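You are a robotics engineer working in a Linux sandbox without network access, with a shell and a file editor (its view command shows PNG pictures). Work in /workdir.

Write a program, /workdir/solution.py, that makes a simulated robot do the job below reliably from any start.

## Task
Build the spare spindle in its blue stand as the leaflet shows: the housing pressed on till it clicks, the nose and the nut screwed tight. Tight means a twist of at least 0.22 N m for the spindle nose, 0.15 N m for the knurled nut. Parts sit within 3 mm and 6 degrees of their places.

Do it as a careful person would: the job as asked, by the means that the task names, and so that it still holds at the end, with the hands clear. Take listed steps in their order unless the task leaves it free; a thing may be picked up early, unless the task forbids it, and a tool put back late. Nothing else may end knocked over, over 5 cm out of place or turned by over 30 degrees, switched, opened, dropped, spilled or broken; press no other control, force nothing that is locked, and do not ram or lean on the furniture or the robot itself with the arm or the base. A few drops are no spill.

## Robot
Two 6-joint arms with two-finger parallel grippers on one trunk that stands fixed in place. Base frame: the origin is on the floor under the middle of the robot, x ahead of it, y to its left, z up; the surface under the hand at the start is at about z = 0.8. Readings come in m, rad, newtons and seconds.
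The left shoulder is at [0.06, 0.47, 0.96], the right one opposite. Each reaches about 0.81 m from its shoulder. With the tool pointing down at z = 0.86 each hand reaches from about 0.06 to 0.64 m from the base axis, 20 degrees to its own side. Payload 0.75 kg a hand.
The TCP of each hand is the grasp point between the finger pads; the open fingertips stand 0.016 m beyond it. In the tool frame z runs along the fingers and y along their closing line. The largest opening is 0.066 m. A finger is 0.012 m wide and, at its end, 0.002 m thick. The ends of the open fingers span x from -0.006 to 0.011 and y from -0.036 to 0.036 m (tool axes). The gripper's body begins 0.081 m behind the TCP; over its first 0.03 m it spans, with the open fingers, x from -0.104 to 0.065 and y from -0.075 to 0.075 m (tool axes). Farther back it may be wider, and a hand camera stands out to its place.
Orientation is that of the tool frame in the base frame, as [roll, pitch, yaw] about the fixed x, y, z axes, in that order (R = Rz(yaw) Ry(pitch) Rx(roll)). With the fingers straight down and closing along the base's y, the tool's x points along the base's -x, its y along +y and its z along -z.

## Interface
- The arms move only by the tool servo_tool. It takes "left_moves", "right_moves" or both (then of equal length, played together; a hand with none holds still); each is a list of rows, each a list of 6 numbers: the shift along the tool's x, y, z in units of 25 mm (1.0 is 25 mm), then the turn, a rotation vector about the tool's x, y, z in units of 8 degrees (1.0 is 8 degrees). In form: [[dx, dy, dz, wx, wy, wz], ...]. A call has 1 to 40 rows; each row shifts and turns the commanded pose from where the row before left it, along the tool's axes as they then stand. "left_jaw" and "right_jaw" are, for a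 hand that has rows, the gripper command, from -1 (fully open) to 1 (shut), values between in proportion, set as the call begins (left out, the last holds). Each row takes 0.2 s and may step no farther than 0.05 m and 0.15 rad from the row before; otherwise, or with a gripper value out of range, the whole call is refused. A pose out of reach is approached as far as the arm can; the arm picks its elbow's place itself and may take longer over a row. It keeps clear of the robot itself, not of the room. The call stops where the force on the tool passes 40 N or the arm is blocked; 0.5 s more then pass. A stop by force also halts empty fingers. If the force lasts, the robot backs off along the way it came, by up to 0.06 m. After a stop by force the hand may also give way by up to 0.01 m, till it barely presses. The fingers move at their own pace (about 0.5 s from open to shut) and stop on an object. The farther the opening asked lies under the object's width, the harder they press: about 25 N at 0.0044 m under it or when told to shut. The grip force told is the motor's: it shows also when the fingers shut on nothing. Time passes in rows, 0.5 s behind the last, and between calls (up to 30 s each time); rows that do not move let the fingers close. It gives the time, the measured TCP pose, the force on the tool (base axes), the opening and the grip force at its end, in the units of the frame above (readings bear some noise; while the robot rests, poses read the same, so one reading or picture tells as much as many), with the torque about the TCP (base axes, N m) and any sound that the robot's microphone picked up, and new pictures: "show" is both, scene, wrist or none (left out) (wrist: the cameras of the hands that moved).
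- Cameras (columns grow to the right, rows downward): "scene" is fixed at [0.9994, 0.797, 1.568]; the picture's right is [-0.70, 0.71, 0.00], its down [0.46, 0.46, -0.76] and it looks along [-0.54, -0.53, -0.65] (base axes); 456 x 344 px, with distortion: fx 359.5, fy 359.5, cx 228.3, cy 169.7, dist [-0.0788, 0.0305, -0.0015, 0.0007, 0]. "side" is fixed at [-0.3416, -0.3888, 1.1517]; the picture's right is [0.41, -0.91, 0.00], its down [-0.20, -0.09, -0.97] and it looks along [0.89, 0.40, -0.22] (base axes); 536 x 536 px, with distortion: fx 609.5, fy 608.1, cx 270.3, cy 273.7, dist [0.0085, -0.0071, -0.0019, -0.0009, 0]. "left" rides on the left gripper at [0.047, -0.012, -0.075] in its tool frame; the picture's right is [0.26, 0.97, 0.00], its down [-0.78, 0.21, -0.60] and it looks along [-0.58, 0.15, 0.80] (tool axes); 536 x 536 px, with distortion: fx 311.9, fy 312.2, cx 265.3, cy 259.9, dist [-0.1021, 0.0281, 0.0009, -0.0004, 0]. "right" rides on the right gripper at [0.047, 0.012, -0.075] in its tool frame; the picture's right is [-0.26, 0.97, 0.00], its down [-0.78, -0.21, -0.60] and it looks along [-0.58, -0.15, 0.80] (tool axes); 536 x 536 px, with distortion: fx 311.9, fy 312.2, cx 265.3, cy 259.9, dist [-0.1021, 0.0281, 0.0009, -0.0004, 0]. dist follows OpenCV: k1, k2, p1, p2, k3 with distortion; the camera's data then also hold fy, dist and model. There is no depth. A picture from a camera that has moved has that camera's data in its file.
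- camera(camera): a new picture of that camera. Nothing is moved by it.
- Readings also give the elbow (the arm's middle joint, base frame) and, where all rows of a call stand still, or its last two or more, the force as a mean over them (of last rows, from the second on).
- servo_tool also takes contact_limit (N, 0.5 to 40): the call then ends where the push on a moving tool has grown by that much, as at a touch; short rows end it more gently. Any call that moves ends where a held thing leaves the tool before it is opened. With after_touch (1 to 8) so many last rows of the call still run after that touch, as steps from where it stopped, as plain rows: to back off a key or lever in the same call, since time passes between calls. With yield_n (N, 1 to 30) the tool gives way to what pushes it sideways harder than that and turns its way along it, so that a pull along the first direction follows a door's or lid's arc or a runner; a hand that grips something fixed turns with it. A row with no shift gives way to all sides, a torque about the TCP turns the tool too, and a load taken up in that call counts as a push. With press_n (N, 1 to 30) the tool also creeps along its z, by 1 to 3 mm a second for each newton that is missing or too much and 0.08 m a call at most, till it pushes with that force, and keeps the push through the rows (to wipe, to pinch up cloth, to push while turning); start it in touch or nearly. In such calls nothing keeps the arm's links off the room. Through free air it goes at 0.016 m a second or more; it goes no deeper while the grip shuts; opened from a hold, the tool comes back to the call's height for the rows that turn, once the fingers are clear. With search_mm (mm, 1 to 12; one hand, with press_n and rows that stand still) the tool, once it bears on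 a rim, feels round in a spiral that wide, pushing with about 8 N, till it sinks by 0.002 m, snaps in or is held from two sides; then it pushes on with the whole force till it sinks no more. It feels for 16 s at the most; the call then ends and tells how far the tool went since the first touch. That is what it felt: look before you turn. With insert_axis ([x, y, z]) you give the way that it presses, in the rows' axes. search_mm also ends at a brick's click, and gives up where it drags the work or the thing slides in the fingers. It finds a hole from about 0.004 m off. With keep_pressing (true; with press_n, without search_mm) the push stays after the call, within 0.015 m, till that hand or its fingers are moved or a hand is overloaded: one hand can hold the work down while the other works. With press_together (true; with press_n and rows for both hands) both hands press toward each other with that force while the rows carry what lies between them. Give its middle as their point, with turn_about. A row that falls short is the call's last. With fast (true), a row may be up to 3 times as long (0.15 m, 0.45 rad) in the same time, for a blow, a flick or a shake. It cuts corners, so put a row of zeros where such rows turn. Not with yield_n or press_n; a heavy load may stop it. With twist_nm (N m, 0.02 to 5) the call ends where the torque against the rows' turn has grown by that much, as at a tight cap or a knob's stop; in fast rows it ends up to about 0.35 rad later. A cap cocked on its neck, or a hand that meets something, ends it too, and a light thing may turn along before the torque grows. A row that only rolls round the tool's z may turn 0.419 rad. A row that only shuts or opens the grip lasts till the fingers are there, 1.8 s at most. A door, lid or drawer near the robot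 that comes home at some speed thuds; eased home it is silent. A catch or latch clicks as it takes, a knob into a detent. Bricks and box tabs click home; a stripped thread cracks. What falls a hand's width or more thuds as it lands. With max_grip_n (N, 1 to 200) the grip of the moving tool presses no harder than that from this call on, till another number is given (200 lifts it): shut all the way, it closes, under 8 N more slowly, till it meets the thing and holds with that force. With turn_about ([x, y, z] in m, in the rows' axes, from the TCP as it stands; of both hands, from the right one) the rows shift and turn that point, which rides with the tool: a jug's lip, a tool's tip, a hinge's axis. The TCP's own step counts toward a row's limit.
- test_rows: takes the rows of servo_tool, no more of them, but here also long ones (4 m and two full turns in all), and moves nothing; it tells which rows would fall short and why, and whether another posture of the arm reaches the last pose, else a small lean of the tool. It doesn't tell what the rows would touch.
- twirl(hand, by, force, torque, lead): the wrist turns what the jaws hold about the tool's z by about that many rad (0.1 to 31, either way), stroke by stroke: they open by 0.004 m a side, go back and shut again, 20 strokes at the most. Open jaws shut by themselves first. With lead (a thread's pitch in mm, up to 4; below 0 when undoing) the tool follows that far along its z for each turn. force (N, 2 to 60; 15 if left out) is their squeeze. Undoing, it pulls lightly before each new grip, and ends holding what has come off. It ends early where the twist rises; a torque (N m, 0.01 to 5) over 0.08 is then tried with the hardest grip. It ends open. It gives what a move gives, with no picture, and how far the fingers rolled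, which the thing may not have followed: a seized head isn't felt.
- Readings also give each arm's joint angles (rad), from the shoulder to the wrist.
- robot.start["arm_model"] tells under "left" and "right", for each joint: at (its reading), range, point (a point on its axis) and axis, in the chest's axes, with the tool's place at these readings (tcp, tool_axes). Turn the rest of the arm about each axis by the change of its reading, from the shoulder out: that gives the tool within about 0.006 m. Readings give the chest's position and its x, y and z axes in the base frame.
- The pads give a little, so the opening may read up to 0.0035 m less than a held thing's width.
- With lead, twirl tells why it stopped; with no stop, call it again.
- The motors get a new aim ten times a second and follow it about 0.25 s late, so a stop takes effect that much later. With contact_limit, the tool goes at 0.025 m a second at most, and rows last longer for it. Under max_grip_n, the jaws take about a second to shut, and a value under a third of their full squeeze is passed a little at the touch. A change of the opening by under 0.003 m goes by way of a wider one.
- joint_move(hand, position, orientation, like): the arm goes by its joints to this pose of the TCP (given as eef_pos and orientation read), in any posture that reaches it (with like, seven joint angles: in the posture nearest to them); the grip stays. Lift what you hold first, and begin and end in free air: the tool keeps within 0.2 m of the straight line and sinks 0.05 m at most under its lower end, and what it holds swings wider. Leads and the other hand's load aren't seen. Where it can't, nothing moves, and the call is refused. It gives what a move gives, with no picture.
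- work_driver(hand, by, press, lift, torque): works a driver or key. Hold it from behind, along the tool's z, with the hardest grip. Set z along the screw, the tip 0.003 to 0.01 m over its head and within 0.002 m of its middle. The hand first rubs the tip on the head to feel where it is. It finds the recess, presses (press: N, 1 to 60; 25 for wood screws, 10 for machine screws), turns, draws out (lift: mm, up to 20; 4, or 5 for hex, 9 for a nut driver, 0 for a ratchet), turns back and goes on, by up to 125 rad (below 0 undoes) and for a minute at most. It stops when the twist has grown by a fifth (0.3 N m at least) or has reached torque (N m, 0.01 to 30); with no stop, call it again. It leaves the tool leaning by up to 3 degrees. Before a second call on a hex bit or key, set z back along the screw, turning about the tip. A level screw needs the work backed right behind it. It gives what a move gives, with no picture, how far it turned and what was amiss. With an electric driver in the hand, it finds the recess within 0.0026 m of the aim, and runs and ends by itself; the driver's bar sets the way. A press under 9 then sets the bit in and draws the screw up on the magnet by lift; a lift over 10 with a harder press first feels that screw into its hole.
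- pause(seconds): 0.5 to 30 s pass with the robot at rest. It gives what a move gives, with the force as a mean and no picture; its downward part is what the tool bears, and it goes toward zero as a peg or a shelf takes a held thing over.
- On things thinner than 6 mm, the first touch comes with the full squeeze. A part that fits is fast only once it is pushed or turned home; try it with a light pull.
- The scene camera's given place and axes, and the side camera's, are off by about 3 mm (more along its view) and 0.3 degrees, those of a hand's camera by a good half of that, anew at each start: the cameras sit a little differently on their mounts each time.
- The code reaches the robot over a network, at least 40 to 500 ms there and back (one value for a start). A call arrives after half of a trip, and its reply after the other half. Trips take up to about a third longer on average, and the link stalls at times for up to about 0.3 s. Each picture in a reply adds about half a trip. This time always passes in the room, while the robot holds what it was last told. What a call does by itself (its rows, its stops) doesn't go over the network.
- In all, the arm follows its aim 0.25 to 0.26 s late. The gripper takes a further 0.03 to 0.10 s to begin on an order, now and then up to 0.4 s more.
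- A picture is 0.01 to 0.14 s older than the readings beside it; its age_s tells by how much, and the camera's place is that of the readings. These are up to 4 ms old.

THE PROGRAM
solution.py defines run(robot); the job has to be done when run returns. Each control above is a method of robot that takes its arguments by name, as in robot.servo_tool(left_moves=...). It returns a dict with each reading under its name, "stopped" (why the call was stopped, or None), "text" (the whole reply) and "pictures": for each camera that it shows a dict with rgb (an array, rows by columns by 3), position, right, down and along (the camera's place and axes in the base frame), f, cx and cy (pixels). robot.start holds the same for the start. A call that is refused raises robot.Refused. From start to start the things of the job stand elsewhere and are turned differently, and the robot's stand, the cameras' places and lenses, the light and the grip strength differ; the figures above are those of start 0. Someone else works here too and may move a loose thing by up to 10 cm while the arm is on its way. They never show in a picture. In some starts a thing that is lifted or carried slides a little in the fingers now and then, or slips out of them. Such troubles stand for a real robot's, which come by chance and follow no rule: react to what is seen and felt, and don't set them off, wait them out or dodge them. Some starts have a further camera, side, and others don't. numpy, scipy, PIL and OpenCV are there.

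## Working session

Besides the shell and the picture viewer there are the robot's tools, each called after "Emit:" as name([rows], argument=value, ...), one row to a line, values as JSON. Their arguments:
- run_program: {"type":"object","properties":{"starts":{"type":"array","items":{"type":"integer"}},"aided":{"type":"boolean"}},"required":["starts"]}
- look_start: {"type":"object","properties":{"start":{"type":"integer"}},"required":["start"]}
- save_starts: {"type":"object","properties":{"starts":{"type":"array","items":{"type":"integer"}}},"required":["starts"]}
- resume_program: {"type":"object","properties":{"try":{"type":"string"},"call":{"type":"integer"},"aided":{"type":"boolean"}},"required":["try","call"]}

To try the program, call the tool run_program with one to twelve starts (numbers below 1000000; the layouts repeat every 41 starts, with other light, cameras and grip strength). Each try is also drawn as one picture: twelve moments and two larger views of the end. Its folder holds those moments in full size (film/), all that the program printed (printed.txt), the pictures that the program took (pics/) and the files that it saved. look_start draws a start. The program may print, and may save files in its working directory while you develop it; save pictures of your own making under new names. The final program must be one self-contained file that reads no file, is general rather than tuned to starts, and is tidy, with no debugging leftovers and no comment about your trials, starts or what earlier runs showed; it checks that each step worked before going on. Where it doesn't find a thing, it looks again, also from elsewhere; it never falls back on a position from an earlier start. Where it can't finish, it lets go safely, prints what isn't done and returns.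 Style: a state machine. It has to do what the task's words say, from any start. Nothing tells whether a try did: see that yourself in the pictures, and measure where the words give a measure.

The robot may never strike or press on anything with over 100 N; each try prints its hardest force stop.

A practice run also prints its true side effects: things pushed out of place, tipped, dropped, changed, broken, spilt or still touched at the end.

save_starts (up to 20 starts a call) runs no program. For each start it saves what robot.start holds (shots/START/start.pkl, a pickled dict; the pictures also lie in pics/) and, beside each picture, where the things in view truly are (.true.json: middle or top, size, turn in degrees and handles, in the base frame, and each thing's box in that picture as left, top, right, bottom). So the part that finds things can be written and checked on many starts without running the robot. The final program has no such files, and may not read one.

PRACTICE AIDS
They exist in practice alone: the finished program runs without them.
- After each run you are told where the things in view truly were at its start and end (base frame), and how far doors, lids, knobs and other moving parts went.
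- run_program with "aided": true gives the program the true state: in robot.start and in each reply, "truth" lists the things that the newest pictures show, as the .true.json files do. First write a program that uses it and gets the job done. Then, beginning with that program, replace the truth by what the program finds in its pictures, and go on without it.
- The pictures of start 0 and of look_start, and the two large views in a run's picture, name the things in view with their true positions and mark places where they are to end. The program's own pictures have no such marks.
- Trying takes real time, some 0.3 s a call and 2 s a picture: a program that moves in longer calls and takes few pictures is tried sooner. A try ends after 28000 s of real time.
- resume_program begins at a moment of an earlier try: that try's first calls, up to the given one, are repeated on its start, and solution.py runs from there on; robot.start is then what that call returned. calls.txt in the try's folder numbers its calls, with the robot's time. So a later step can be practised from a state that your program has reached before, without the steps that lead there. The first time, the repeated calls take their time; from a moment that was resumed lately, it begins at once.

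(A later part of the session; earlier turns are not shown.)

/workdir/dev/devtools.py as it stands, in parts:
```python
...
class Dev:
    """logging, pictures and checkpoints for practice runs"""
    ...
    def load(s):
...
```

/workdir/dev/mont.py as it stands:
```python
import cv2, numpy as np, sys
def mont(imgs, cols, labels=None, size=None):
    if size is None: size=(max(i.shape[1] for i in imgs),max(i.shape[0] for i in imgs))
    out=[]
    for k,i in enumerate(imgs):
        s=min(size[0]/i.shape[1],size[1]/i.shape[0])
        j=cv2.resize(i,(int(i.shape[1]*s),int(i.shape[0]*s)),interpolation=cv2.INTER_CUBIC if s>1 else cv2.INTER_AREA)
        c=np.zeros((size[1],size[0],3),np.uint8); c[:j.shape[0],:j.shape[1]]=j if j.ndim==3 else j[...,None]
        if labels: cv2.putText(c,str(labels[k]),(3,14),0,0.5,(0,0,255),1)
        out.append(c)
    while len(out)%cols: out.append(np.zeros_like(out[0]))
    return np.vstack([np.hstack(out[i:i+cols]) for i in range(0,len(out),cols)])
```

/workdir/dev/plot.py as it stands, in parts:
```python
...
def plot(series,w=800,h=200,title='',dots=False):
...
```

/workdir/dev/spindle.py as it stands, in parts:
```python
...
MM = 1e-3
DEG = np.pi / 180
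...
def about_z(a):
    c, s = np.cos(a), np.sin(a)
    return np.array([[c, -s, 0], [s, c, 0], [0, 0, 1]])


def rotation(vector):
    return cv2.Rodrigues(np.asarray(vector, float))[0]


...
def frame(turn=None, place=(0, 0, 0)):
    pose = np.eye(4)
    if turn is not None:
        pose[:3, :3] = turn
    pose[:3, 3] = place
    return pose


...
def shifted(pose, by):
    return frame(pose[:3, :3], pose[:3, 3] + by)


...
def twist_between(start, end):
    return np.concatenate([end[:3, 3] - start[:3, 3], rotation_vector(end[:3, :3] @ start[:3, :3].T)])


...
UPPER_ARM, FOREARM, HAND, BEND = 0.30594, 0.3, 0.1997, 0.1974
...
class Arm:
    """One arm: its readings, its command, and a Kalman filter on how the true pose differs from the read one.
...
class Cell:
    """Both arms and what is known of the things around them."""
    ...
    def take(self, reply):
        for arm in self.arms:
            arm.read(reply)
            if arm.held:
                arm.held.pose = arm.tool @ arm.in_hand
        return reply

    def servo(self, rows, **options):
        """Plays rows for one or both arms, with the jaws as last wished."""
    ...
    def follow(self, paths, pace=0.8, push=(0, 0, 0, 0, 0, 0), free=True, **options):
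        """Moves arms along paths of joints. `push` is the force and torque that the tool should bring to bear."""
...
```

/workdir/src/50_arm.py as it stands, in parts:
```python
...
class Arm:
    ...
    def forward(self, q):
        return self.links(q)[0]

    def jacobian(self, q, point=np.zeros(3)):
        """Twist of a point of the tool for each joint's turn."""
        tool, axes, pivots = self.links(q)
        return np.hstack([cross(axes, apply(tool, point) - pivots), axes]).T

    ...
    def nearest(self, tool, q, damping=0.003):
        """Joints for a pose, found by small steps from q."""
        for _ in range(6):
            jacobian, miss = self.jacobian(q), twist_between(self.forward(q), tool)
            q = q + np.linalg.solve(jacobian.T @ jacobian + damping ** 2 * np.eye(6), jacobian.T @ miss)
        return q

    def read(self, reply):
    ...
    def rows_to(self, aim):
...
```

```bash
cd /workdir; cat runs/019_start0/notes.txt | cut -c1-230
```

```text
[17] rear cover [(np.float64(1.49), 'left'), (inf, 'right')]
[19] #1 examine rear cover [-45.4  219.69  -0.39] tilt [-1.1 -0.7] cover:600/0.70
[22] #2 examine rear cover [-45.46 219.45  -0.01] tilt [-0.8 -0.7] cover:705/0.62
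[23] at grip left open 66.1 pinch [-44.95 219.6   14.02] F [-0.9 -0.9  2.1]  [-0.68 -0.3  -1.03]
[24] gripped left open 51.6 pinch [-44.35 219.75  13.52] F [-1.   0.9  3. ] 
[26] #3 examine rear cover [-44.23 220.4   43.95] tilt [-1.  -0.7] cover:659/0.59
[26] lifted left open 51.6 pinch [-43.67 220.61  57.44] F [ 0.7  0.1 -4.2] grip pt [ 1.    0.08 -0.11] lean 34.9 side 0.0
[27] TRUTH rear cover [-44. 220.  44.] tilt 0 yaw -38.0 [44. 71.]
[27] placing 0.26443260879816466 5.061454830783556
[27] way [ 0.33  0.38 -1.  ]
[30] q [-1.01  0.54  1.43  0.26  0.67 -0.55]
[31] #4 align rear cover [ -9.98 -11.72  64.75] tilt [ 0.1 -0.4] stand:311/0.73 cover:665/0.57 stand:370/0.62 cover:223/0.64
[31] hand left open 51.6 pinch [ -9.14 -12.53  78.19] F [-0.6  1.4 -0.5] grip pt [ 1.14  0.02 -0.26] lean 35.1 side -0.0
[32] glide 22 [ 0.47 -1.36  1.5 ] [0.06 0.26] lag [ 2.21 16.79  8.16  2.89 -4.09 -2.91]
[33] glide 14 [-0.42 -0.13  0.89] [-0.    0.39] lag [ 4.04 18.84  6.36 -3.72 -2.98  6.28]
[34] glide 6.5 [0.95 0.02 0.33] [0.12 0.49] lag [ 2.07 17.74  9.39 -0.2  -3.73  4.68]
[35] #5 align2 rear cover [-1.44 -1.53 39.31] tilt [0.3 0.5] stand:340/0.74 cover:666/0.60 stand:286/0.70 cover:194/0.56
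[35] hand left open 51.6 pinch [-0.21 -2.37 52.59] F [-0.3 -1.1  0.9] grip pt [ 1.39 -0.03 -0.63] lean 35.2 side 0.1
[35] glide 6.5 [ 0.71  0.91 -0.19] [0.27 0.46] lag [ 2.48 17.41  7.42 -5.5  -2.93 10.68]
[36] CHECKPOINT hover rear cover call 36 time 92.6 real 51 cpu 6
[37] mouth [-0.36 -1.33  2.29]
[38] sink [-0.05 -0.98] 31.2 [0.19 0.47] owed 0.0 F [ 1.  -1.1  0.4] lag [ 3. 17. 10. -2. -2.  2.]
[39] sink [-0.04 -0.5 ] 29.6 [0.13 0.56] owed 1.4 F [-1.   0.9  5.7] lag [ 3. 20.  9. -6. -3.  6.]
[40] sink [ 0.03 -0.45] 29.1 [0.12 0.63] owed 3.9 F [-4.5  4.4  7.8] lag [ 3. 25. 10. -2. -7.  2.]
[41] sink [ 0.16 -0.47] 28.5 [0.1  0.79] owed 6.3 F [-4.6  7.3  9.3] lag [  3.  29.  11.  -3. -10.   6.]
[42] #6 down rear cover [ 0.56 -0.81 28.56] tilt [-3.5  4.6] stand:368/0.77 cover:624/0.62 stand:267/0.72 cover:150/0.64
[42] hand left open 51.6 pinch [ 1.2  -0.85 41.53] F [-5.6  5.7  8.7] grip pt [ 1.48 -0.1  -1.01] lean 29.9 side 0.6
[44] []
[46] #7 left rear cover [ 0.09 -0.02 24.89] tilt [-0.2  0.7] stand:411/0.79 cover:467/0.67 stand:292/0.73 cover:304/0.68
[47] TRUTH rear cover [ 0.  0. 25.] tilt 0 yaw -109.0 [25. 51.]
[47] TRUTH rotor [ 80. 225.   2.] tilt 0 yaw -90.0 [  2. 158.]
[48] CHECKPOINT rear cover call 48 time 110.1 real 79 cpu 8
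[48] small bearing [(inf, 'left'), (np.float64(1.24), 'right')]
[52] #8 examine small bearing [-134.68 -124.39   -8.28] tilt [-3.5  0.5] bearing:179/0.35
[55] #9 examine small bearing [-134.14 -124.53   -9.6 ] tilt [-0.9  0.9] bearing:228/0.28
[56] at grip right open 40.0 pinch [-131.95 -122.96    7.66] F [1.1 0.4 0.6]  [-2.35 -1.42 -7.76]
[57] gripped right open 0.1 pinch [-132.52 -123.34    6.78] F [0.2 0.7 0.2] 
[59] #10 examine small bearing [-133.97 -122.63   45.8 ] tilt [-8.  -1.2] bearing:82/0.13
[59] lifted right open 0.1 pinch [-129.12 -121.55   59.54] F [-0.9  0.1 -3. ] grip pt [-3.16  1.39  6.82] lean 38.2 side -0.5
[60] TRUTH small bearing [-285. -151. -764.] tilt 0 yaw -86.0 [-764. -752.]
[60] placing 0.06739775642050433 4.014257279586958
[60] way [ 0.32 -0.38 -1.  ]
[63] q [ 1.    0.38  1.67 -0.18  0.4   0.3 ]
[64] #11 align small bearing [-7.68 13.08 84.11] tilt [-2.1  0.6] stand:319/0.71 bearing:64/0.07 cover:543/0.66 stand:303/0.82 bearing:132/0.27 cover:309/0.71 | rear cover [-0.08  0.33 25.12] [-0.65 -0.53]
[64] hand right open 0.1 pinch [-11.65   6.17  94.93] F [0.5 1.9 2.1] grip pt [-5.24  1.75  5.81] lean 37.3 side 1.8
[65] glide 22 [-0.08 -0.13 -0.61] [-0.11  0.47] lag [-2.75 16.03  8.03  3.25 -4.98 -2.2 ]
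[66] glide 14 [-0.66  0.01 -0.66] [0.09 0.46] lag [ -5.32  15.22   7.51  16.44  -5.71 -23.78]
[67] glide 6.5 [ 0.62 -0.32  1.09] [0.18 0.44] lag [ -2.77  16.68   9.5    9.84  -8.66 -14.06]
[68] #12 align2 small bearing [-1.95  2.43 58.86] tilt [0.7 0.9] stand:395/0.75 bearing:57/0.19 cover:476/0.60 stand:282/0.82 bearing:126/0.33 cover:259/0.71 | rear cover [-0.11  0.35 25.2 ] [-0.83 -0.75]
[68] hand right open 0.1 pinch [-5.3  -4.37 69.3 ] F [-0.1  0.5  2.2] grip pt [-5.43  1.79  5.32] lean 38.0 side 1.7
[68] glide 6.5 [ 0.45 -0.23  1.36] [0.71 0.86] lag [ -2.51  16.45   8.32   9.61  -7.24 -13.66]
[69] CHECKPOINT hover small bearing call 69 time 166.7 real 136 cpu 14
[70] mouth [-0.18  0.51  1.01]
[71] sink [-0.08  0.37] 47.0 [0.94 1.  ] owed 0.0 F [0.1 0.7 2.2] lag [ -3.  13.  11.  11. -11. -16.]
[72] sink [-0.22  0.16] 44.5 [0.86 0.91] owed 0.3 F [0.9 0.2 3.1] lag [ -3.  15.   9.  13.  -8. -17.]
[73] sink [-0.47 -0.34] 41.8 [0.79 0.82] owed 0.3 F [0.8 1.1 1.7] lag [ -3.  18.   5.  15.  -5. -19.]
[74] sink [-0.44  0.85] 40.0 [0.78 0.45] owed 1.5 F [0.8 1.  2.2] lag [ -2.  19.   5.   4.  -0. -10.]
[75] sink [-0.41  1.5 ] 39.6 [0.85 0.01] owed 4.1 F [0.1 1.3 3.9] lag [ -0.  23.   5. -17.   2.  10.]
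[76] sink [0.18 2.  ] 39.4 [ 0.52 -0.32] owed 6.8 F [-0.8  1.3  6.9] lag [-1. 28.  2. -5.  6. -3.]
[77] #13 down small bearing [ 0.44  1.18 38.84] tilt [-3.2  0.9] stand:438/0.77 bearing:9/0.68 stand:287/0.81 bearing:74/0.43
[77] hand right open 0.1 pinch [-3.46 -4.67 49.63] F [-0.8  0.7  7.8] grip pt [-4.5   1.19  5.22] lean 36.5 side 5.4
[79] []
[81] #14 left small bearing [ 1.36 -0.43 38.14] tilt [-6.6 -0.3] stand:388/0.80 bearing:131/0.41 stand:303/0.81 bearing:91/0.50
[82] TRUTH small bearing [-285. -151. -764.] tilt 0 yaw -86.0 [-764. -752.]
[82] TRUTH rotor [ 80. 225.   2.] tilt 0 yaw -90.0 [  2. 158.]
[83] CHECKPOINT small bearing call 83 time 191.2 real 175 cpu 16
[83] rotor [(np.float64(1.08), 'left'), (inf, 'right')]
[87] #15 examine rotor [ 80.3  224.78  -0.33] tilt [-0.3  2.2] rotor:386/0.58
[90] #16 examine rotor [ 79.3  223.31   1.51] tilt [0.8 3. ] rotor:455/0.58
[91] at grip left open 43.0 pinch [ 79.63 226.42  70.36] F [ 5.5 -3.7 -0.5]  [ 0.57  0.39 -2.96]
[92] gripped left open 28.5 pinch [ 79.76 226.47  70.19] F [ 4.6 -5.1  1.6] 
[94] #17 examine rotor [ 79.15 227.31  46.51] tilt [-1.  -1.6] rotor:489/0.59
[94] lifted left open 28.3 pinch [ 78.78 227.58 112.04] F [-1.3 -0.3 -6.9] grip pt [ 1.63 -0.06 -1.58] lean 31.2 side -0.5
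[96] TRUTH rotor [ 79. 225.  63.] tilt 0 yaw -90.0 [ 63. 219.]
[96] placing 0.010237060993080997 4.1887902047863905
[96] way [-0.31 -0.39 -1.  ]
[99] q [-0.9   0.44  1.3  -0.05  0.9  -0.06]
[100] #18 align rotor [11.11 12.33 93.96] tilt [-0.8  0.9] stand:78/0.75 rotor:483/0.61 bearing:58/0.47 stand:341/0.78 rotor:208/0.41 bearing:108/0.39 | small bearing [ 1.76 -1.02 38.4 ] [-6.91 -0.16]
[100] hand left open 28.3 pinch [ 11.54  11.84 159.45] F [ 1.  -0.9 -2.1] grip pt [ 1.51 -0.07 -1.51] lean 30.6 side -0.5
[101] glide 22 [  0.06   1.61 -10.02] [ 0.53 -0.76] lag [-2.65 10.47 -7.67  1.47  2.82 -0.81]
[102] glide 14 [-0.44 -1.09 -0.3 ] [ 0.61 -0.64] lag [-1.65  8.81 -5.82  3.32  2.88 -0.  ]
[103] glide 6.5 [ 1.49 -0.99  5.39] [ 0.34 -0.32] lag [-2.45 12.    4.79  2.81 -4.   -0.57]
[104] #19 align2 rotor [ 3.67  1.01 68.23] tilt [ 0.7 -0.5] stand:95/0.75 rotor:484/0.59 bearing:107/0.36 stand:343/0.77 rotor:226/0.41 bearing:103/0.38 | small bearing [ 0.89 -0.65 38.  ] [-6.94 -0.21]
[104] hand left open 28.3 pinch [  6.25  -1.46 133.53] F [-0.1  0.1 -1. ] grip pt [ 1.85 -0.18 -1.88] lean 31.1 side -0.4
[104] glide 6.5 [ 1.48 -0.86  4.73] [ 0.71 -0.54] lag [-2.   11.78  3.47  2.59 -2.43 -0.08]
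[105] CHECKPOINT hover rotor call 105 time 243.7 real 245 cpu 21
[106] mouth [ 0.01 -0.57  2.46]
[107] sink [-0.82 -0.51] 53.7 [ 0.78 -0.55] owed 0.0 F [-0.8  0.5 -2. ] lag [-0. 10.  3.  3. -2. -1.]
[108] sink [-1.05 -0.43] 51.0 [ 0.75 -0.5 ] owed 0.2 F [ 1.1 -0.4 -1.2] lag [ 1. 12.  1.  2. -0.  2.]
[109] sink [-0.64 -0.91] 38.2 [ 0.62 -0.48] owed 1.0 F [ 0.  -0.6 -0.8] lag [ 2. 12.  7. -1. -4.  3.]
[110] sink [-0.81 -0.74] 31.0 [ 0.57 -0.53] owed 0.0 F [ 1.   0.1 -0.8] lag [ 4. 11.  5. -5. -2.  8.]
[111] sink [-0.75 -0.76] 29.0 [ 0.58 -0.53] owed 1.0 F [ 1.1 -0.7 -1.2] lag [ 4. 12.  7. -5. -5.  8.]
[112] sink [-0.3  -0.99] 27.7 [ 0.5  -0.37] owed 2.7 F [-0.4  2.1  3.6] lag [ 3. 14.  8. -4. -5.  6.]
[113] sink [ 1.15 -2.26] 27.7 [ 0.16 -0.07] owed 5.7 F [-0.5  1.3  6.7] lag [ 3. 17. 11. -5. -3.  4.]
[114] sink [ 2.26 -3.44] 27.6 [-0.07  0.33] owed 8.6 F [-0.2  1.1  9.6] lag [ 2. 21. 12. -3.  1.  1.]
[115] #20 down rotor [ 2.86 -3.53 28.39] tilt [-0.  -0.4] stand:201/0.72 rotor:445/0.63 stand:320/0.79 rotor:224/0.29
[115] hand left open 28.3 pinch [ 4.21 -5.72 93.13] F [-0.2  0.6  9.7] grip pt [ 1.24 -0.02 -2.24] lean 31.8 side -0.8
[117] []
[119] #21 left rotor [ 0.09 -1.34 27.32] tilt [ 2.7 -2. ] stand:290/0.76 rotor:372/0.51 stand:320/0.79 rotor:313/0.27
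[120] TRUTH rotor [ 0. -1. 25.] tilt 0 yaw 149.0 [ 25. 181.]
[120] TRUTH rotor [ 0. -1. 25.] tilt 0 yaw 149.0 [ 25. 181.]
[121] CHECKPOINT rotor call 121 time 266.0 real 284 cpu 24
[121] motor housing [(np.float64(0.13), 'left'), (inf, 'right')]
[124] #22 examine motor housing [-41.46 117.63   0.96] tilt [0.1 0.1] stand:168/0.80 housing:519/0.65
[127] #23 examine motor housing [-41.46 117.18   0.73] tilt [-0.1  0.1] stand:109/0.81 housing:622/0.57
[128] at grip left open 65.9 pinch [-33.58 113.49  60.31] F [-2.4 -0.5  4. ]  [-7.98  3.76 -9.57]
[129] gripped left open 51.3 pinch [-31.56 115.66  59.22] F [-2.7  0.   5.2] 
[132] #24 examine motor housing [-36.72 125.76  38.84] tilt [-0.6 -2.5] stand:142/0.83 housing:588/0.45
[132] lifted left open 51.3 pinch [-31.12 119.34  95.53] F [ 0.2 -0.5 -8.2] grip pt [ 9.83 -2.09 -0.24] lean 45.9 side -0.9
[133] TRUTH motor housing [-34.  122.   38.5] tilt 1 yaw 145.0 [ 38. 114.]
[133] placing 0.106021615701745 0.0
[133] way [ 0.07  0.49 -1.  ]
[136] q [-0.96  0.4   1.11  0.02  0.9  -0.15]
[137] #25 align motor housing [  7.57 -27.44 205.35] tilt [1. 1.] housing:600/0.63 stand:42/0.63 housing:213/0.64 rotor:208/0.41 | rotor [-2.78  0.78 26.97] [ 2.42 -1.75]
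[137] hand left open 51.3 pinch [ 12.72 -31.24 262.39] F [ 5.1 -6.8 -1.5] grip pt [ 9.47 -0.17  0.47] lean 45.2 side 0.6
[138] glide 22 [-0.09  0.73 10.81] [-0.7   1.18] lag [-2.54 -8.74  4.71  0.73 -0.61  0.12]
[139] glide 14 [-3.14  0.77  0.77] [-0.68  1.15] lag [ 1.37 -4.98  1.15  1.03 -0.84 -1.09]
[140] glide 6.5 [-0.5  -1.07  2.35] [-0.76  1.21] lag [ 4.88 -7.55 11.69 -5.07 -7.15  6.09]
[141] #26 align2 motor housing [  3.13  -8.15 193.68] tilt [-0.8  1.3] housing:600/0.62 stand:40/0.65 housing:245/0.66 rotor:203/0.71 | rotor [-1.72 -0.01 27.08] [0.49 0.2 ]
[141] hand left open 51.3 pinch [  6.42 -11.65 250.9 ] F [ 4.9 -6.7 -2.5] grip pt [ 9.45 -0.17  0.53] lean 45.2 side 0.6
[141] glide 6.5 [ 3.96 -5.48  2.18] [-0.81  1.27] lag [ 4.25 -6.14  8.66 -3.97 -3.5   3.99]
[142] CHECKPOINT hover motor housing call 142 time 329.0 real 384 cpu 29
[143] mouth [ 0.59  1.91 -1.16]
[144] sink [0.25 2.28] 181.0 [-0.64  1.09] owed 0.3 F [ 4.1 -5.6 -2.6] lag [-0. -4.  5.  0. -5. -2.]
[145] sink [0.03 2.35] 179.0 [-0.69  1.26] owed 1.4 F [ 4.2 -6.7 -2.7] lag [-2.  0.  0.  4. -2. -6.]
[146] sink [-0.03  1.85] 169.9 [-1.06  1.76] owed 7.2 F [ 3.3 -3.8 -2.9] lag [-1.  7.  4.  3. -2. -6.]
[147] #27 down motor housing [ -0.37   1.72 169.88] tilt [-0.9  2.1] housing:601/0.62 stand:37/0.66 housing:237/0.64
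[147] hand left open 51.3 pinch [  2.77  -0.9  227.17] F [ 2.7 -3.7 -3.5] grip pt [ 9.41 -0.27  0.61] lean 45.1 side 0.8
[149] []
[151] #28 left motor housing [ -3.27   3.12 168.82] tilt [0.8 3. ] housing:486/0.28 stand:37/0.51 housing:271/0.23 rotor:160/0.55 | rotor [-1.21 -0.36 27.32] [-0.78 -0.92]
[152] TRUTH motor housing [ 0.  -1.  45.5] tilt 0 yaw 142.0 [ 45. 120.]
[152] TRUTH rotor [ 0. -1. 25.] tilt 0 yaw 150.0 [ 25. 181.]
[153] CHECKPOINT motor housing call 153 time 345.6 real 410 cpu 31
```

```bash
cd /workdir; cat > dev/t23.py <<'E'
from devtools import *
from plot import plot
def series(runs,side):
    out=[]; a=None
    for run,lo,hi in runs:
        L=load(f'runs/{run}/log.pkl',False)
        if a is None: a=Arm(side,L[0]['r']); aim=a.forward(a.q)@a.unexplained; qa=a.q
        for e in L[lo:hi]:
            if 'refused' in e['r']: continue
            q0=a.q; a.read(e['r']); m=e['kw'].get(side+'_moves'); path=[qa]
            if e['name']=='joint_move' and e['kw']['hand']==side: aim=frame(Rotation.from_euler('xyz',e['kw']['orientation']).as_matrix(),e['kw']['position']); qa=a.nearest(aim,a.q); continue
            if m is None: continue
            if e['r']['stopped']: aim=a.forward(a.q); qa=a.q; continue
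            for r in m:
                aim=aim@frame(rotation(np.array(r[3:])*8*DEG),np.array(r[:3])*0.025); qa=a.nearest(aim,qa); path.append(qa)
            qa=a.nearest(aim,a.q); path=np.array(path)
            out.append(dict(n=e['n'],q=a.q,lag=(qa-a.q)*1e3,dq=(a.q-q0)*1e3,last=(path[-1]-path[max(0,len(path)-4)])*1e3,F=a.force,w=a.opening,grip=e['r'][side+'_grip_force']))
    return out
if __name__=='__main__':
  rows=[]
  for runs in ([('016_start0',1,18),('019_start0',1,None)],[('012_start1',1,None)]):
    for side in('left','right'):
        S=series(runs,side); ims=[]
        for j in (0,1,2,4):
            pts={k:[] for k in range(4)}
            for s in S:
                q=s['q']; up,fo,ha=np.sin(q[1]+BEND),np.sin(q[1]+q[2]),np.sin(q[1]+q[2]+q[4]); x=[s['n']/100,0.55*up+0.35*fo+0.1*ha,0.78*fo+0.22*ha,0,ha][j]
                if abs(s['dq'][j])>4 and abs(s['last'][j])>4 and s['dq'][j]*s['last'][j]>0: pts[int(s['dq'][j]>0)+2*int(s['grip']>10 and s['w']>0.002)].append((x,s['lag'][j]))
            ims.append(plot([tuple(np.array(p or [(np.nan,np.nan)]).T) for p in pts.values()],400,260,f'{runs[0][0]} {side} j{j}',True))
        rows.append(np.hstack(ims))
  cv2.imwrite('v/a.png',np.vstack(rows))
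E
python dev/t23.py 2>&1 | tail -3
```

```text
(no output)
```

View /workdir/v/a.png

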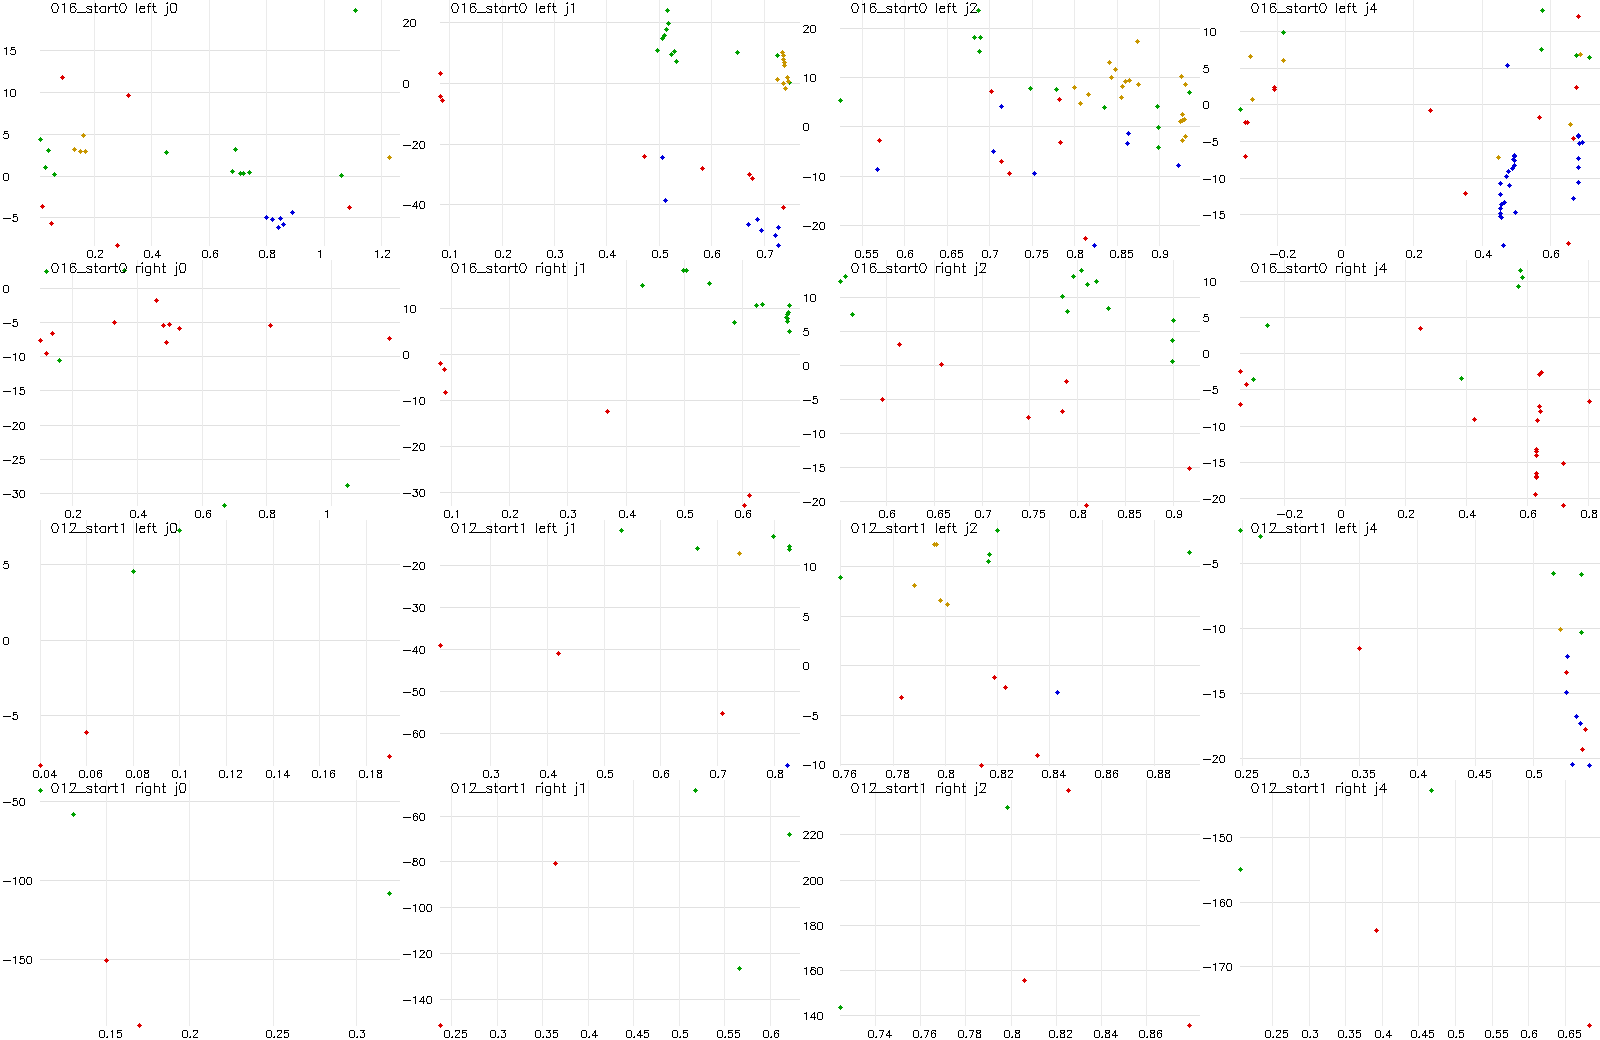

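```bash
cd /workdir; cat > dev/t24.py <<'E'
from t23 import *
np.set_printoptions(precision=0,suppress=True,linewidth=200)
for side,rng in (('right',range(32,42)),('left',range(66,96)),('left',range(105,131))):
    S=series([('016_start0',1,18),('019_start0',1,None)],side); prev=None
    for s in S[8:]:
        if s['n'] in rng and prev is not None and np.abs(s['dq']+s['lag']-prev['lag']).max()>1.5: print(side[0],s['n']+17,'dcmd',s['dq']+s['lag']-prev['lag'],'last',s['last'][[0,1,2,4]],'dq',s['dq'],'lag',s['lag'])
        prev=s
    print()
E
python dev/t24.py; sed -n 30,34p runs/019_start0/calls.txt | cut -c1-300
```

```text
r 50 dcmd [ -175.   239.  -541.   736.  1385. -2579.] last [-13.  17. -41. 107.] dq [ -176.   242.  -542.   820.  1371. -2662.] lag [ -5.   7.   0.   7.   4. -11.]
r 51 dcmd [ -20.  179.  -89.   98.   41. -336.] last [  -0.  150.  -21. -129.] dq [ -29.  175.  -84.  104.   56. -347.] lag [  4.  11.  -5.   1. -12.   0.]
r 53 dcmd [  50.  -34.  112.  -64. -145.   45.] last [ 12.   2.  23. -35.] dq [  51.    1.  101.  -55. -153.   42.] lag [  3. -25.   8.  -7.  -2.   3.]
r 54 dcmd [ -2.   6.  22.   2. -25. -14.] last [ -2.   6.  22. -25.] dq [  1.   0.  17.  -4. -20.  -6.] lag [ -0. -20.  13.  -1.  -7.  -5.]
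r 56 dcmd [  5.  22.  22.   8. -41. -16.] last [  4.  17.  16. -31.] dq [  6.   0.  21.   2. -42. -12.] lag [-0.  2. 12.  3. -4. -8.]
r 58 dcmd [   2. -129.  -49.  -16.  111.   53.] last [  0. -15.  -8.  22.] dq [  1. -95. -43. -15. 113.  46.] lag [  2. -33.   3.  -0.  -4.   3.]

l 85 dcmd [  145.   480.  -899.   529.  1328. -1821.] last [ 12.  53. -77. 102.] dq [  144.   470.  -874.   528.  1305. -1827.] lag [ 1.  9. -9. 13. 10. -9.]
l 86 dcmd [  20.   87. -128.   75.  170. -261.] last [ 12.  52. -77. 102.] dq [  18.   96. -145.   76.  181. -257.] lag [  3.   0.   7.  12.  -1. -12.]
l 88 dcmd [  25.  -62.  132.  -26. -117.  -36.] last [  8. -10.  37. -36.] dq [  27.  -21.  122.  -24. -116.  -37.] lag [  0. -41.  18.  10.  -2.  -9.]
l 89 dcmd [  4.  -0.  20.   1. -20.  -6.] last [  4.  -0.  20. -20.] dq [  4.  -1.  15.  -1. -15.  -4.] lag [  0. -40.  24.  12.  -7. -10.]
l 91 dcmd [  5.   6.  24.   1. -29.  -9.] last [  5.   6.  24. -29.] dq [  4.  -1.  25.  -1. -30. -11.] lag [  0. -32.  18.  14.  -2.  -9.]
l 93 dcmd [ -2. -57. -88.  -0. 106.  63.] last [ -0.  -7. -18.  22.] dq [  1. -40. -68.  -1. 101.  57.] lag [ -2. -47.  -5.  13.   7.  -3.]
l 95 dcmd [  0. -15. -42.   3.  48.  29.] last [ -0.  -6. -23.  25.] dq [ -0.  -7. -52.  -0.  55.  26.] lag [ -1. -53.   4.  16.   1.  -0.]
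l 97 dcmd [-168. -192.  216. -520. -781. 1942.] last [-20. -23.  25. -93.] dq [-164. -195.  202. -506. -761. 1942.] lag [ -5. -50.  17.   2. -19.  -0.]
l 99 dcmd [-10.  46.  21.   6. -41. -19.] last [-11.  43.  22. -41.] dq [-10.  -2.  29.   1. -49. -11.] lag [ -5.  -2.   9.   6. -11.  -9.]
l 101 dcmd [-10.  54. -25.   3.   5.  -9.] last [-10.  54. -25.   5.] dq [ -9.  51. -12.   6.  -1. -15.] lag [-6. -0. -3.  5. -7. -6.]
l 102 dcmd [-10.   7. -18.   6.  11. -13.] last [-10.   7. -18.  11.] dq [-11.   9. -20.   5.  11. -14.] lag [-5. -2. -1.  6. -7. -5.]
l 103 dcmd [ -5.   6.  15.   2. -21.  -5.] last [ -5.   6.  15. -21.] dq [ -4.   3.   4.   3. -14.  -5.] lag [ -6.   1.   9.   6. -14.  -5.]
l 106 dcmd [ -7.   5.  25.   4. -32.  -9.] last [ -5.   5.  19. -24.] dq [ -8.   3.  24.   5. -31. -10.] lag [ -4.   3.   9.   5. -14.  -4.]
l 107 dcmd [ 0.  2.  7. -0. -9.  1.] last [ 0.  2.  7. -9.] dq [ -1.   5.   8.  -2. -10.   2.] lag [ -3.  -0.   8.   6. -12.  -5.]
l 108 dcmd [ 1.  3.  6. -1. -9.  1.] last [ 1.  3.  6. -9.] dq [ -0.   1.   8.   1. -10.  -1.] lag [ -2.   2.   6.   5. -11.  -3.]
l 109 dcmd [  1.  14.  28.  -2. -41.   3.] last [  1.   8.  16. -25.] dq [ -0.  13.  22.   1. -37.   2.] lag [ -1.   2.  12.   2. -15.  -2.]
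l 110 dcmd [  1.   6.  12.  -1. -17.   2.] last [  1.   6.  12. -17.] dq [ -1.   7.  13.   3. -20.  -2.] lag [  1.   1.  10.  -2. -12.   2.]
l 111 dcmd [ 0.  3.  5. -0. -8.  1.] last [ 0.  3.  5. -8.] dq [ 0.  2.  3. -0. -5.  0.] lag [  1.   1.  12.  -2. -15.   3.]
l 112 dcmd [ 0.  3.  5. -0. -8.  1.] last [ 0.  3.  5. -8.] dq [ 1.  1.  4. -2. -8.  2.] lag [ -0.   4.  13.  -1. -15.   1.]

l 123 dcmd [  95. -322.  670.  -79. -586.  148.] last [  20.  -37.  138. -152.] dq [  91. -328.  664. -131. -577.  199.] lag [  0. -24.   8.  60.  -5. -59.]
l 125 dcmd [ -6. 115. -15.  77. -81. -81.] last [ -1.  29.  -6. -27.] dq [ -6.  81.  -2.   9. -89. -21.] lag [  -0.   11.   -6.  119.    2. -111.]
l 126 dcmd [ -11.   48.  -59.  106.   11. -114.] last [ -7.  29. -35.   7.] dq [  -7.   49.  -58.  186.    7. -185.] lag [ -4.  10.  -7.  40.   7. -40.]
l 128 dcmd [   40.    32.    40. -1539.   -52.  1569.] last [ 20.  17.  19. -17.] dq [  17.   30.   17. -242.  -56.  260.] lag [   20.    11.    15. -1272.    12.  1282.]
l 130 dcmd [  -15.   -55.   -28.  2216.    35. -2218.] last [-0. -2. -1.  3.] dq [  11.  -14.   -1.  724.   37. -716.] lag [ -10.  -33.  -12.  287.   11. -290.]
l 131 dcmd [  -0.  -83.  -38. -674.  114.  673.] last [ -0. -20. -11.  31.] dq [ -10.  -78.  -41. -397.  127.  387.] lag [ -1. -38.  -9.   9.  -3.  -4.]
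l 134 dcmd [ -127.   319. -1075.   -53.   766.   -24.] last [  0. 111. -14. -97.] dq [ -126.   280. -1074.   -47.   779.   -26.] lag [ -2.   1.  -8.   5. -19.  -4.]
l 136 dcmd [  9. -51.  77.  14. -44. -14.] last [  3.  -8.  31. -22.] dq [  7.   1.  59.   2. -49.  -4.] lag [ -0. -51.  10.  17. -13. -14.]
l 138 dcmd [-10. -67.  68.  30. -16.  -8.] last [ -3. -24.  34.  -7.] dq [ -5. -69.  76.  33. -25. -14.] lag [ -5. -48.   2.  15.  -4.  -8.]
l 139 dcmd [  7. -15.  85.  -3. -70.   3.] last [  3.  -6.  35. -30.] dq [  3. -19.  88.  -3. -70.   5.] lag [ -1. -45.  -2.  15.  -4.  -9.]
l 140 dcmd [ 11.  -2.  31. -10. -29.  13.] last [  8.  -2.  23. -22.] dq [  8.   0.  20.  -4. -23.   7.] lag [  2. -47.   9.  10. -11.  -2.]
l 143 dcmd [  5. -31.  75.  -3. -44.   4.] last [  3. -19.  45. -26.] dq [  8. -30.  78.  -6. -44.   9.] lag [ -2. -46.   3.  14.  -7.  -9.]
l 144 dcmd [-1.  1.  8.  1. -9. -2.] last [-1.  1.  8. -9.] dq [-0. -1.  9.  0. -8. -0.] lag [ -3. -44.   1.  15.  -9. -10.]
l 145 dcmd [-1.  2.  7.  1. -9. -2.] last [-1.  2.  7. -9.] dq [  1.  -2.  11.  -3. -12.   3.] lag [ -4. -40.  -3.  20.  -5. -15.]
l 146 dcmd [  0.   5.  43.   3. -48.  -3.] last [  0.   3.  21. -24.] dq [ -0.  -2.  39.   4. -48.  -3.] lag [ -4. -33.   1.  19.  -5. -15.]

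30 83.7 s servo_tool
31 84.6 s servo_tool
32 86.6 s servo_tool
33 88.0 s servo_tool
34 89.7 s servo_tool
```

```bash
cd /workdir; cat > solution.py <<'E'
import sys; sys.path.insert(0,'/workdir/dev')
from devtools import *
def run(robot):
    d=Dev(robot); c=d.cell=Cell(d.robot); a,b=c.arms; rng=np.random.default_rng(0); Z=[0.]*6
    c.follow({x:[x.parked] for x in c.arms})
    q0=np.array([-0.95,0.35,1.3,0.1,0.8,0.0])
    def tag(t): d.robot.tag=t
    for rep in range(10):
        tag('reset'); c.follow({a:[q0-np.array([-0.05,0.12,0.05,0,0,0]),q0]})
        J=a.jacobian(a.q); way=np.r_[about_z(q0[0]+(0.6 if rep%2 else -0.6))[:2,0]*0.5,-1]
        for k in range(8):
            n=(1,2,3,5)[(k+rep)%4]; start=a.aim; rows=[]
            for i in range(n): rows+=a.rows_to(shifted(start,way*7*MM*(i+1)/n))
            tag(f'step {n} {rep} {k}'); c.servo({a:rows+[Z]*(2*(rep>=6))})
            if k%2:
                tag('pause'); c.take(d.robot.pause(seconds=1.0))
                tag('zero'); c.servo({a:[Z]})
                tag('zero2'); c.servo({a:[Z]})
E
```

```text
(no output)
```

Emit:
run_program(starts=[0])

```text
start 0: the program ran to its end; ended at 277 s after 211 calls; force stops 0; side effects: none; picture: runs/020_start0/film.png
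truly, at the start (base frame, m): rear cover middle [0.349, 0.209, 0.823], turned -38.0 degrees; small bearing middle [0.26, -0.135, 0.811], turned -45.0 degrees; rotor middle [0.475, 0.215, 0.89], turned -90.0 degrees; cooling fan middle [0.248, 0.063, 0.805], turned 162.0 degrees; large bearing middle [0.347, -0.319, 0.806], turned 153.0 degrees; dust ring middle [0.425, -0.192, 0.814], turned 3.0 degrees; brass collet middle [0.311, -0.212, 0.819], turned 135.0 degrees; long trimming burr middle [0.485, -0.23, 0.835], turned -90.0 degrees; motor housing middle [0.355, 0.106, 0.847], turned 146.0 degrees; spindle nose middle [0.46, -0.135, 0.828], turned -90.0 degrees; knurled nut middle [0.371, -0.15, 0.821], turned -117.0 degrees; spindle build stand middle [0.395, -0.01, 0.826], turned -90.0 degrees; spindle kit board middle [0.4, -0.01, 0.82], turned -90.0 degrees; toggle clamp lever middle [0.629, -0.097, 0.917], turned to -0.0 degrees (shut 0.0, open 62.0)
truly, at the end (base frame, m): rear cover middle [0.349, 0.209, 0.823], turned -38.0 degrees; small bearing middle [0.26, -0.135, 0.811], turned -45.0 degrees; rotor middle [0.475, 0.215, 0.89], turned -90.0 degrees; cooling fan middle [0.248, 0.063, 0.805], turned 162.0 degrees; large bearing middle [0.347, -0.319, 0.806], turned 153.0 degrees; dust ring middle [0.425, -0.192, 0.814], turned 3.0 degrees; brass collet middle [0.311, -0.212, 0.819], turned 135.0 degrees; long trimming burr middle [0.485, -0.23, 0.835], turned -90.0 degrees; motor housing middle [0.355, 0.106, 0.847], turned 146.0 degrees; spindle nose middle [0.46, -0.135, 0.828], turned -90.0 degrees; knurled nut middle [0.371, -0.15, 0.821], turned -117.0 degrees; spindle build stand middle [0.395, -0.01, 0.826], turned -90.0 degrees; spindle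 kit board middle [0.4, -0.01, 0.82], turned -90.0 degrees; toggle clamp lever middle [0.629, -0.097, 0.917], turned to -0.0 degrees (shut 0.0, open 62.0); toggle clamp arm middle [0.768, -0.097, 0.916], turned to 0.0 degrees (shut -1.0, open 100.0); black router burr middle [0.69, 0.181, 0.85], turned 0.0 degrees
truly, parts that move: toggle clamp lever turns from 0 (shut) to 62 (open) degrees: -0 at the start, -0 to -0 on the way, -0 at the end; toggle clamp arm turns from -1 (shut) to 100 (open) degrees: 0 at the start, 0 to 0 on the way, 0 at the end
```

```bash
cd /workdir; cat > dev/t25.py <<'E'
from devtools import *
np.set_printoptions(precision=1,suppress=True,linewidth=200)
L=load('runs/020_start0/log.pkl',False); a=Arm('left',L[0]['r']); G={}
def P(r): return frame(Rotation.from_euler('xyz',r['left_orientation']).as_matrix(),r['left_eef_pos'])
for p,e in zip(L,L[1:]):
    q0=a.q; a.read(e['r']); m=np.array(e['kw'].get('left_moves',[[0]*6])).sum(0)*np.r_[25,25,25,139.6,139.6,139.6]
    T0,T1=P(p['r']),P(e['r']); tw=(twist_between(T0,T1).reshape(2,3)@T0[:3,:3]).ravel()*1e3
    t=e['tag'].split()
    if not t or t[0]=='reset': continue
    G.setdefault(' '.join(t[:2])+('z' if t[0]=='step' and int(t[2])>=6 else ''),[]).append(tw-m) if t[0]!='step' or int(t[3])>1 else None
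    if 3<e['n']<46: print(e['tag'].ljust(11),m[:3],'err',tw-m,'dq',(a.q-q0)*1e3)
for k,v in sorted(G.items()): print(k,len(v),np.mean(v,0),np.std(v,0).round(2))
E
python dev/t25.py
```

```text
step 2 0 1  [ 2.  -2.6  7.1] err [ 0.9  0.2 -0.8 -0.2  0.2 -1.6] dq [ -3.8   9.    9.    5.6 -17.3  -9.9]
pause       [0. 0. 0.] err [ 0.9 -0.3  1.   0.   2.   0.3] dq [-0.4  1.3  1.9  0.7 -1.1 -0.8]
zero        [0. 0. 0.] err [ 0.2 -0.1  0.2  0.   0.   0. ] dq [-0.2 -0.1  1.1  0.3 -1.  -0.4]
zero2       [0. 0. 0.] err [ 0.1 -0.2  0.4  0.   0.   0. ] dq [-0.4  0.6  0.4  0.5 -1.  -0.8]
step 3 0 2  [ 2.  -2.6  7.1] err [-0.7  0.7 -1.3  0.   0.   0. ] dq [ -3.   12.1  -0.5   4.1 -11.2  -6.2]
step 5 0 3  [ 2.  -2.6  7.1] err [0.8 0.  0.5 0.  3.  0.4] dq [ -4.   15.    1.7   5.6 -13.1  -8.2]
pause       [0. 0. 0.] err [ 0.1 -0.4  0.4  0.   0.   0. ] dq [-0.7  0.7  0.2  0.8 -0.8 -1.2]
zero        [0. 0. 0.] err [ 0.2 -0.1  0.1  0.6 -0.1  0.8] dq [ 0.1 -0.1  0.9 -0.9 -0.9  1.4]
zero2       [0. 0. 0.] err [ 0.1 -0.2  0.2  0.   0.   0. ] dq [-0.3  0.2  0.3  0.3 -0.5 -0.5]
step 1 0 4  [ 2.  -2.6  7.1] err [-1.   1.2 -1.6 -0.4 -2.1  0.5] dq [ -2.   11.3   0.    4.  -13.1  -4.9]
step 2 0 5  [ 2.  -2.6  7.1] err [ 0.5 -0.1  1.2 -1.2  2.2 -1.3] dq [ -4.5  17.7  -1.3   8.3 -13.5 -12.4]
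pause       [0. 0. 0.] err [ 0.2 -0.1  0.4  0.6 -0.1  0.8] dq [ 0.1  0.6  0.7 -0.9 -1.5  1.4]
zero        [0. 0. 0.] err [ 0.1 -0.1  0.3  0.   0.   0. ] dq [-0.1  0.5  0.2  0.2 -0.7 -0.3]
zero2       [0. 0. 0.] err [ 0.2 -0.1  0.1  0.   0.   0. ] dq [-0.2 -0.1  0.8  0.3 -0.7 -0.4]
step 3 0 6  [ 2.  -2.6  7.1] err [-0.3  0.3 -1.1  0.4  0.1 -0.8] dq [ -3.4  12.8  -0.6   4.5 -11.6  -7.9]
step 5 0 7  [ 2.  -2.6  7.1] err [ 0.6  0.2 -0.1  0.   2.   0.3] dq [ -3.6  14.5   0.2   5.7 -12.1  -8.3]
pause       [0. 0. 0.] err [-0.  -0.1  0.2  0.   0.   0. ] dq [-0.2  0.8 -0.6  0.3 -0.2 -0.4]
zero        [0. 0. 0.] err [ 0.1 -0.2  0.2  0.   0.   0. ] dq [-0.3  0.3  0.3  0.4 -0.5 -0.6]
zero2       [0. 0. 0.] err [ 0.2 -0.  -0.  -2.   0.  -0. ] dq [-0.9 -0.4  1.1  4.1 -0.5 -4. ]
step 2 1 0  [2.4 1.3 7.3] err [ 1.3 -2.8 -0.1  5.7 11.3  6.2] dq [ 0.6 15.  -1.1 -7.1 -2.5 10.6]
step 3 1 1  [2.4 1.3 7.3] err [-2.1 -0.9 -2.5 -1.4 -7.  -0.1] dq [  1.2   7.9   3.8   1.9 -18.8  -1.3]
pause       [0. 0. 0.] err [ 0.5  0.   0.9 -0.   1.   0.1] dq [ 0.2  1.7  0.4  0.  -1.   0.1]
zero        [0. 0. 0.] err [ 0.3  0.   0.3 -1.2  0.2 -1.6] dq [-0.4 -0.   1.4  2.3 -1.1 -3.6]
zero2       [0. 0. 0.] err [ 0.3  0.2  0.   2.   0.  -0. ] dq [ 1.2 -0.8  1.8 -3.8 -1.1  3.6]
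step 5 1 2  [2.4 1.3 7.3] err [-0.9 -0.  -1.3  1.2 -1.2  1.4] dq [  4.4  11.5   0.8  -4.5 -13.9   7.3]
step 1 1 3  [2.4 1.3 7.3] err [-0.3 -0.1  0.3  0.   0.   0. ] dq [  4.   15.2  -0.2  -2.2 -15.4   3.7]
pause       [0. 0. 0.] err [ 1.1 -0.   0.9 -0.6  0.1 -0.8] dq [-0.1 -0.3  5.2  1.4 -4.8 -2.2]
zero        [0. 0. 0.] err [0.3 0.  0.2 0.  0.  0. ] dq [ 0.1 -0.1  1.2 -0.  -1.1  0. ]
zero2       [0. 0. 0.] err [-0.1 -0.   0.2 -0.6  2.1 -0.5] dq [-0.4  1.9 -3.5  1.2  3.7 -1.6]
step 2 1 4  [2.4 1.3 7.3] err [1.2 0.1 0.2 0.  5.  0.6] dq [  4.4  14.1   2.2  -2.3 -11.6   4.8]
step 3 1 5  [2.4 1.3 7.3] err [-0.3 -0.5 -0.3  0.   0.   0. ] dq [  2.8  14.    0.1  -1.2 -14.3   2.3]
pause       [0. 0. 0.] err [-0.   0.4  0.2  2.   0.   0. ] dq [ 1.6  0.7 -0.8 -4.6  0.1  4.7]
zero        [0. 0. 0.] err [0.1 0.1 0.2 0.  0.  0. ] dq [ 0.2  0.3  0.1 -0.1 -0.5  0.2]
zero2       [0. 0. 0.] err [-0.2 -0.   0.1  0.   0.   0. ] dq [-0.1  0.8 -1.3  0.   0.5 -0.1]
step 5 1 6  [2.4 1.3 7.3] err [0.3 0.  1.  0.  0.  0. ] dq [  4.2  16.8   0.2  -2.4 -17.3   4.2]
step 1 1 7  [2.4 1.3 7.3] err [-0.2 -0.8 -0.8 -2.  -0.  -0. ] dq [  1.4  13.4   0.    3.1 -13.5  -2. ]
pause       [0. 0. 0.] err [ 0.1  0.1  0.5  1.  -0.  -0. ] dq [ 0.8  1.2 -0.8 -2.3 -0.5  2.4]
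zero        [0. 0. 0.] err [0.1 0.  0.  0.  0.  0. ] dq [ 0.1 -0.2  0.7 -0.1 -0.5  0.1]
zero2       [0. 0. 0.] err [ 0.1 -0.1  0.2  0.   0.   0. ] dq [-0.1  0.4 -0.   0.2 -0.4 -0.2]
step 3 2 0  [ 2.2 -2.6  7. ] err [ 0.4 -0.2  0.1  0.3  2.8  1.9] dq [ -4.7  13.    3.6   5.4 -13.3  -6.7]
pause 40 [ 0.4 -0.   0.5  0.2  0.4  0. ] [0.4 0.2 0.3 0.6 1.2 0.5]
step 1 9 [-0.5  0.5 -0.8 -0.4 -0.5 -0.2] [0.8 0.8 0.8 0.8 2.3 0.7]
step 1z 6 [-0.2  0.1 -0.4  0.   0.2 -0.4] [1.4 0.4 1.3 1.3 4.8 0.7]
step 2 8 [ 0.3 -0.1  0.2 -0.   2.2  0.6] [0.7 0.5 0.7 0.7 3.2 0.8]
step 2z 6 [-0.5  0.1 -0.7  0.  -1.   0.1] [0.7 0.7 0.9 1.  2.8 0.6]
step 3 9 [-0.6  0.2 -0.9 -0.  -0.6 -0.3] [0.8 0.5 0.6 0.2 2.7 0.4]
step 3z 6 [-0.3  0.5 -0.3 -0.5 -0.5 -0.3] [0.8 0.8 0.6 1.  2.5 0.7]
step 5 10 [ 0.3 -0.   0.4  0.2  1.2  0.2] [0.9 0.6 1.1 1.1 2.3 0.9]
step 5z 6 [ 0.7 -0.   0.1  0.1  1.8  0.4] [0.7 0.9 1.3 0.6 3.6 1.1]
zero 40 [ 0.2 -0.1  0.2 -0.   0.2  0. ] [0.1 0.1 0.1 0.6 0.7 0.6]
zero2 40 [ 0.1 -0.   0.2  0.1  0.5  0.2] [0.1 0.1 0.1 0.6 0.8 0.4]
```

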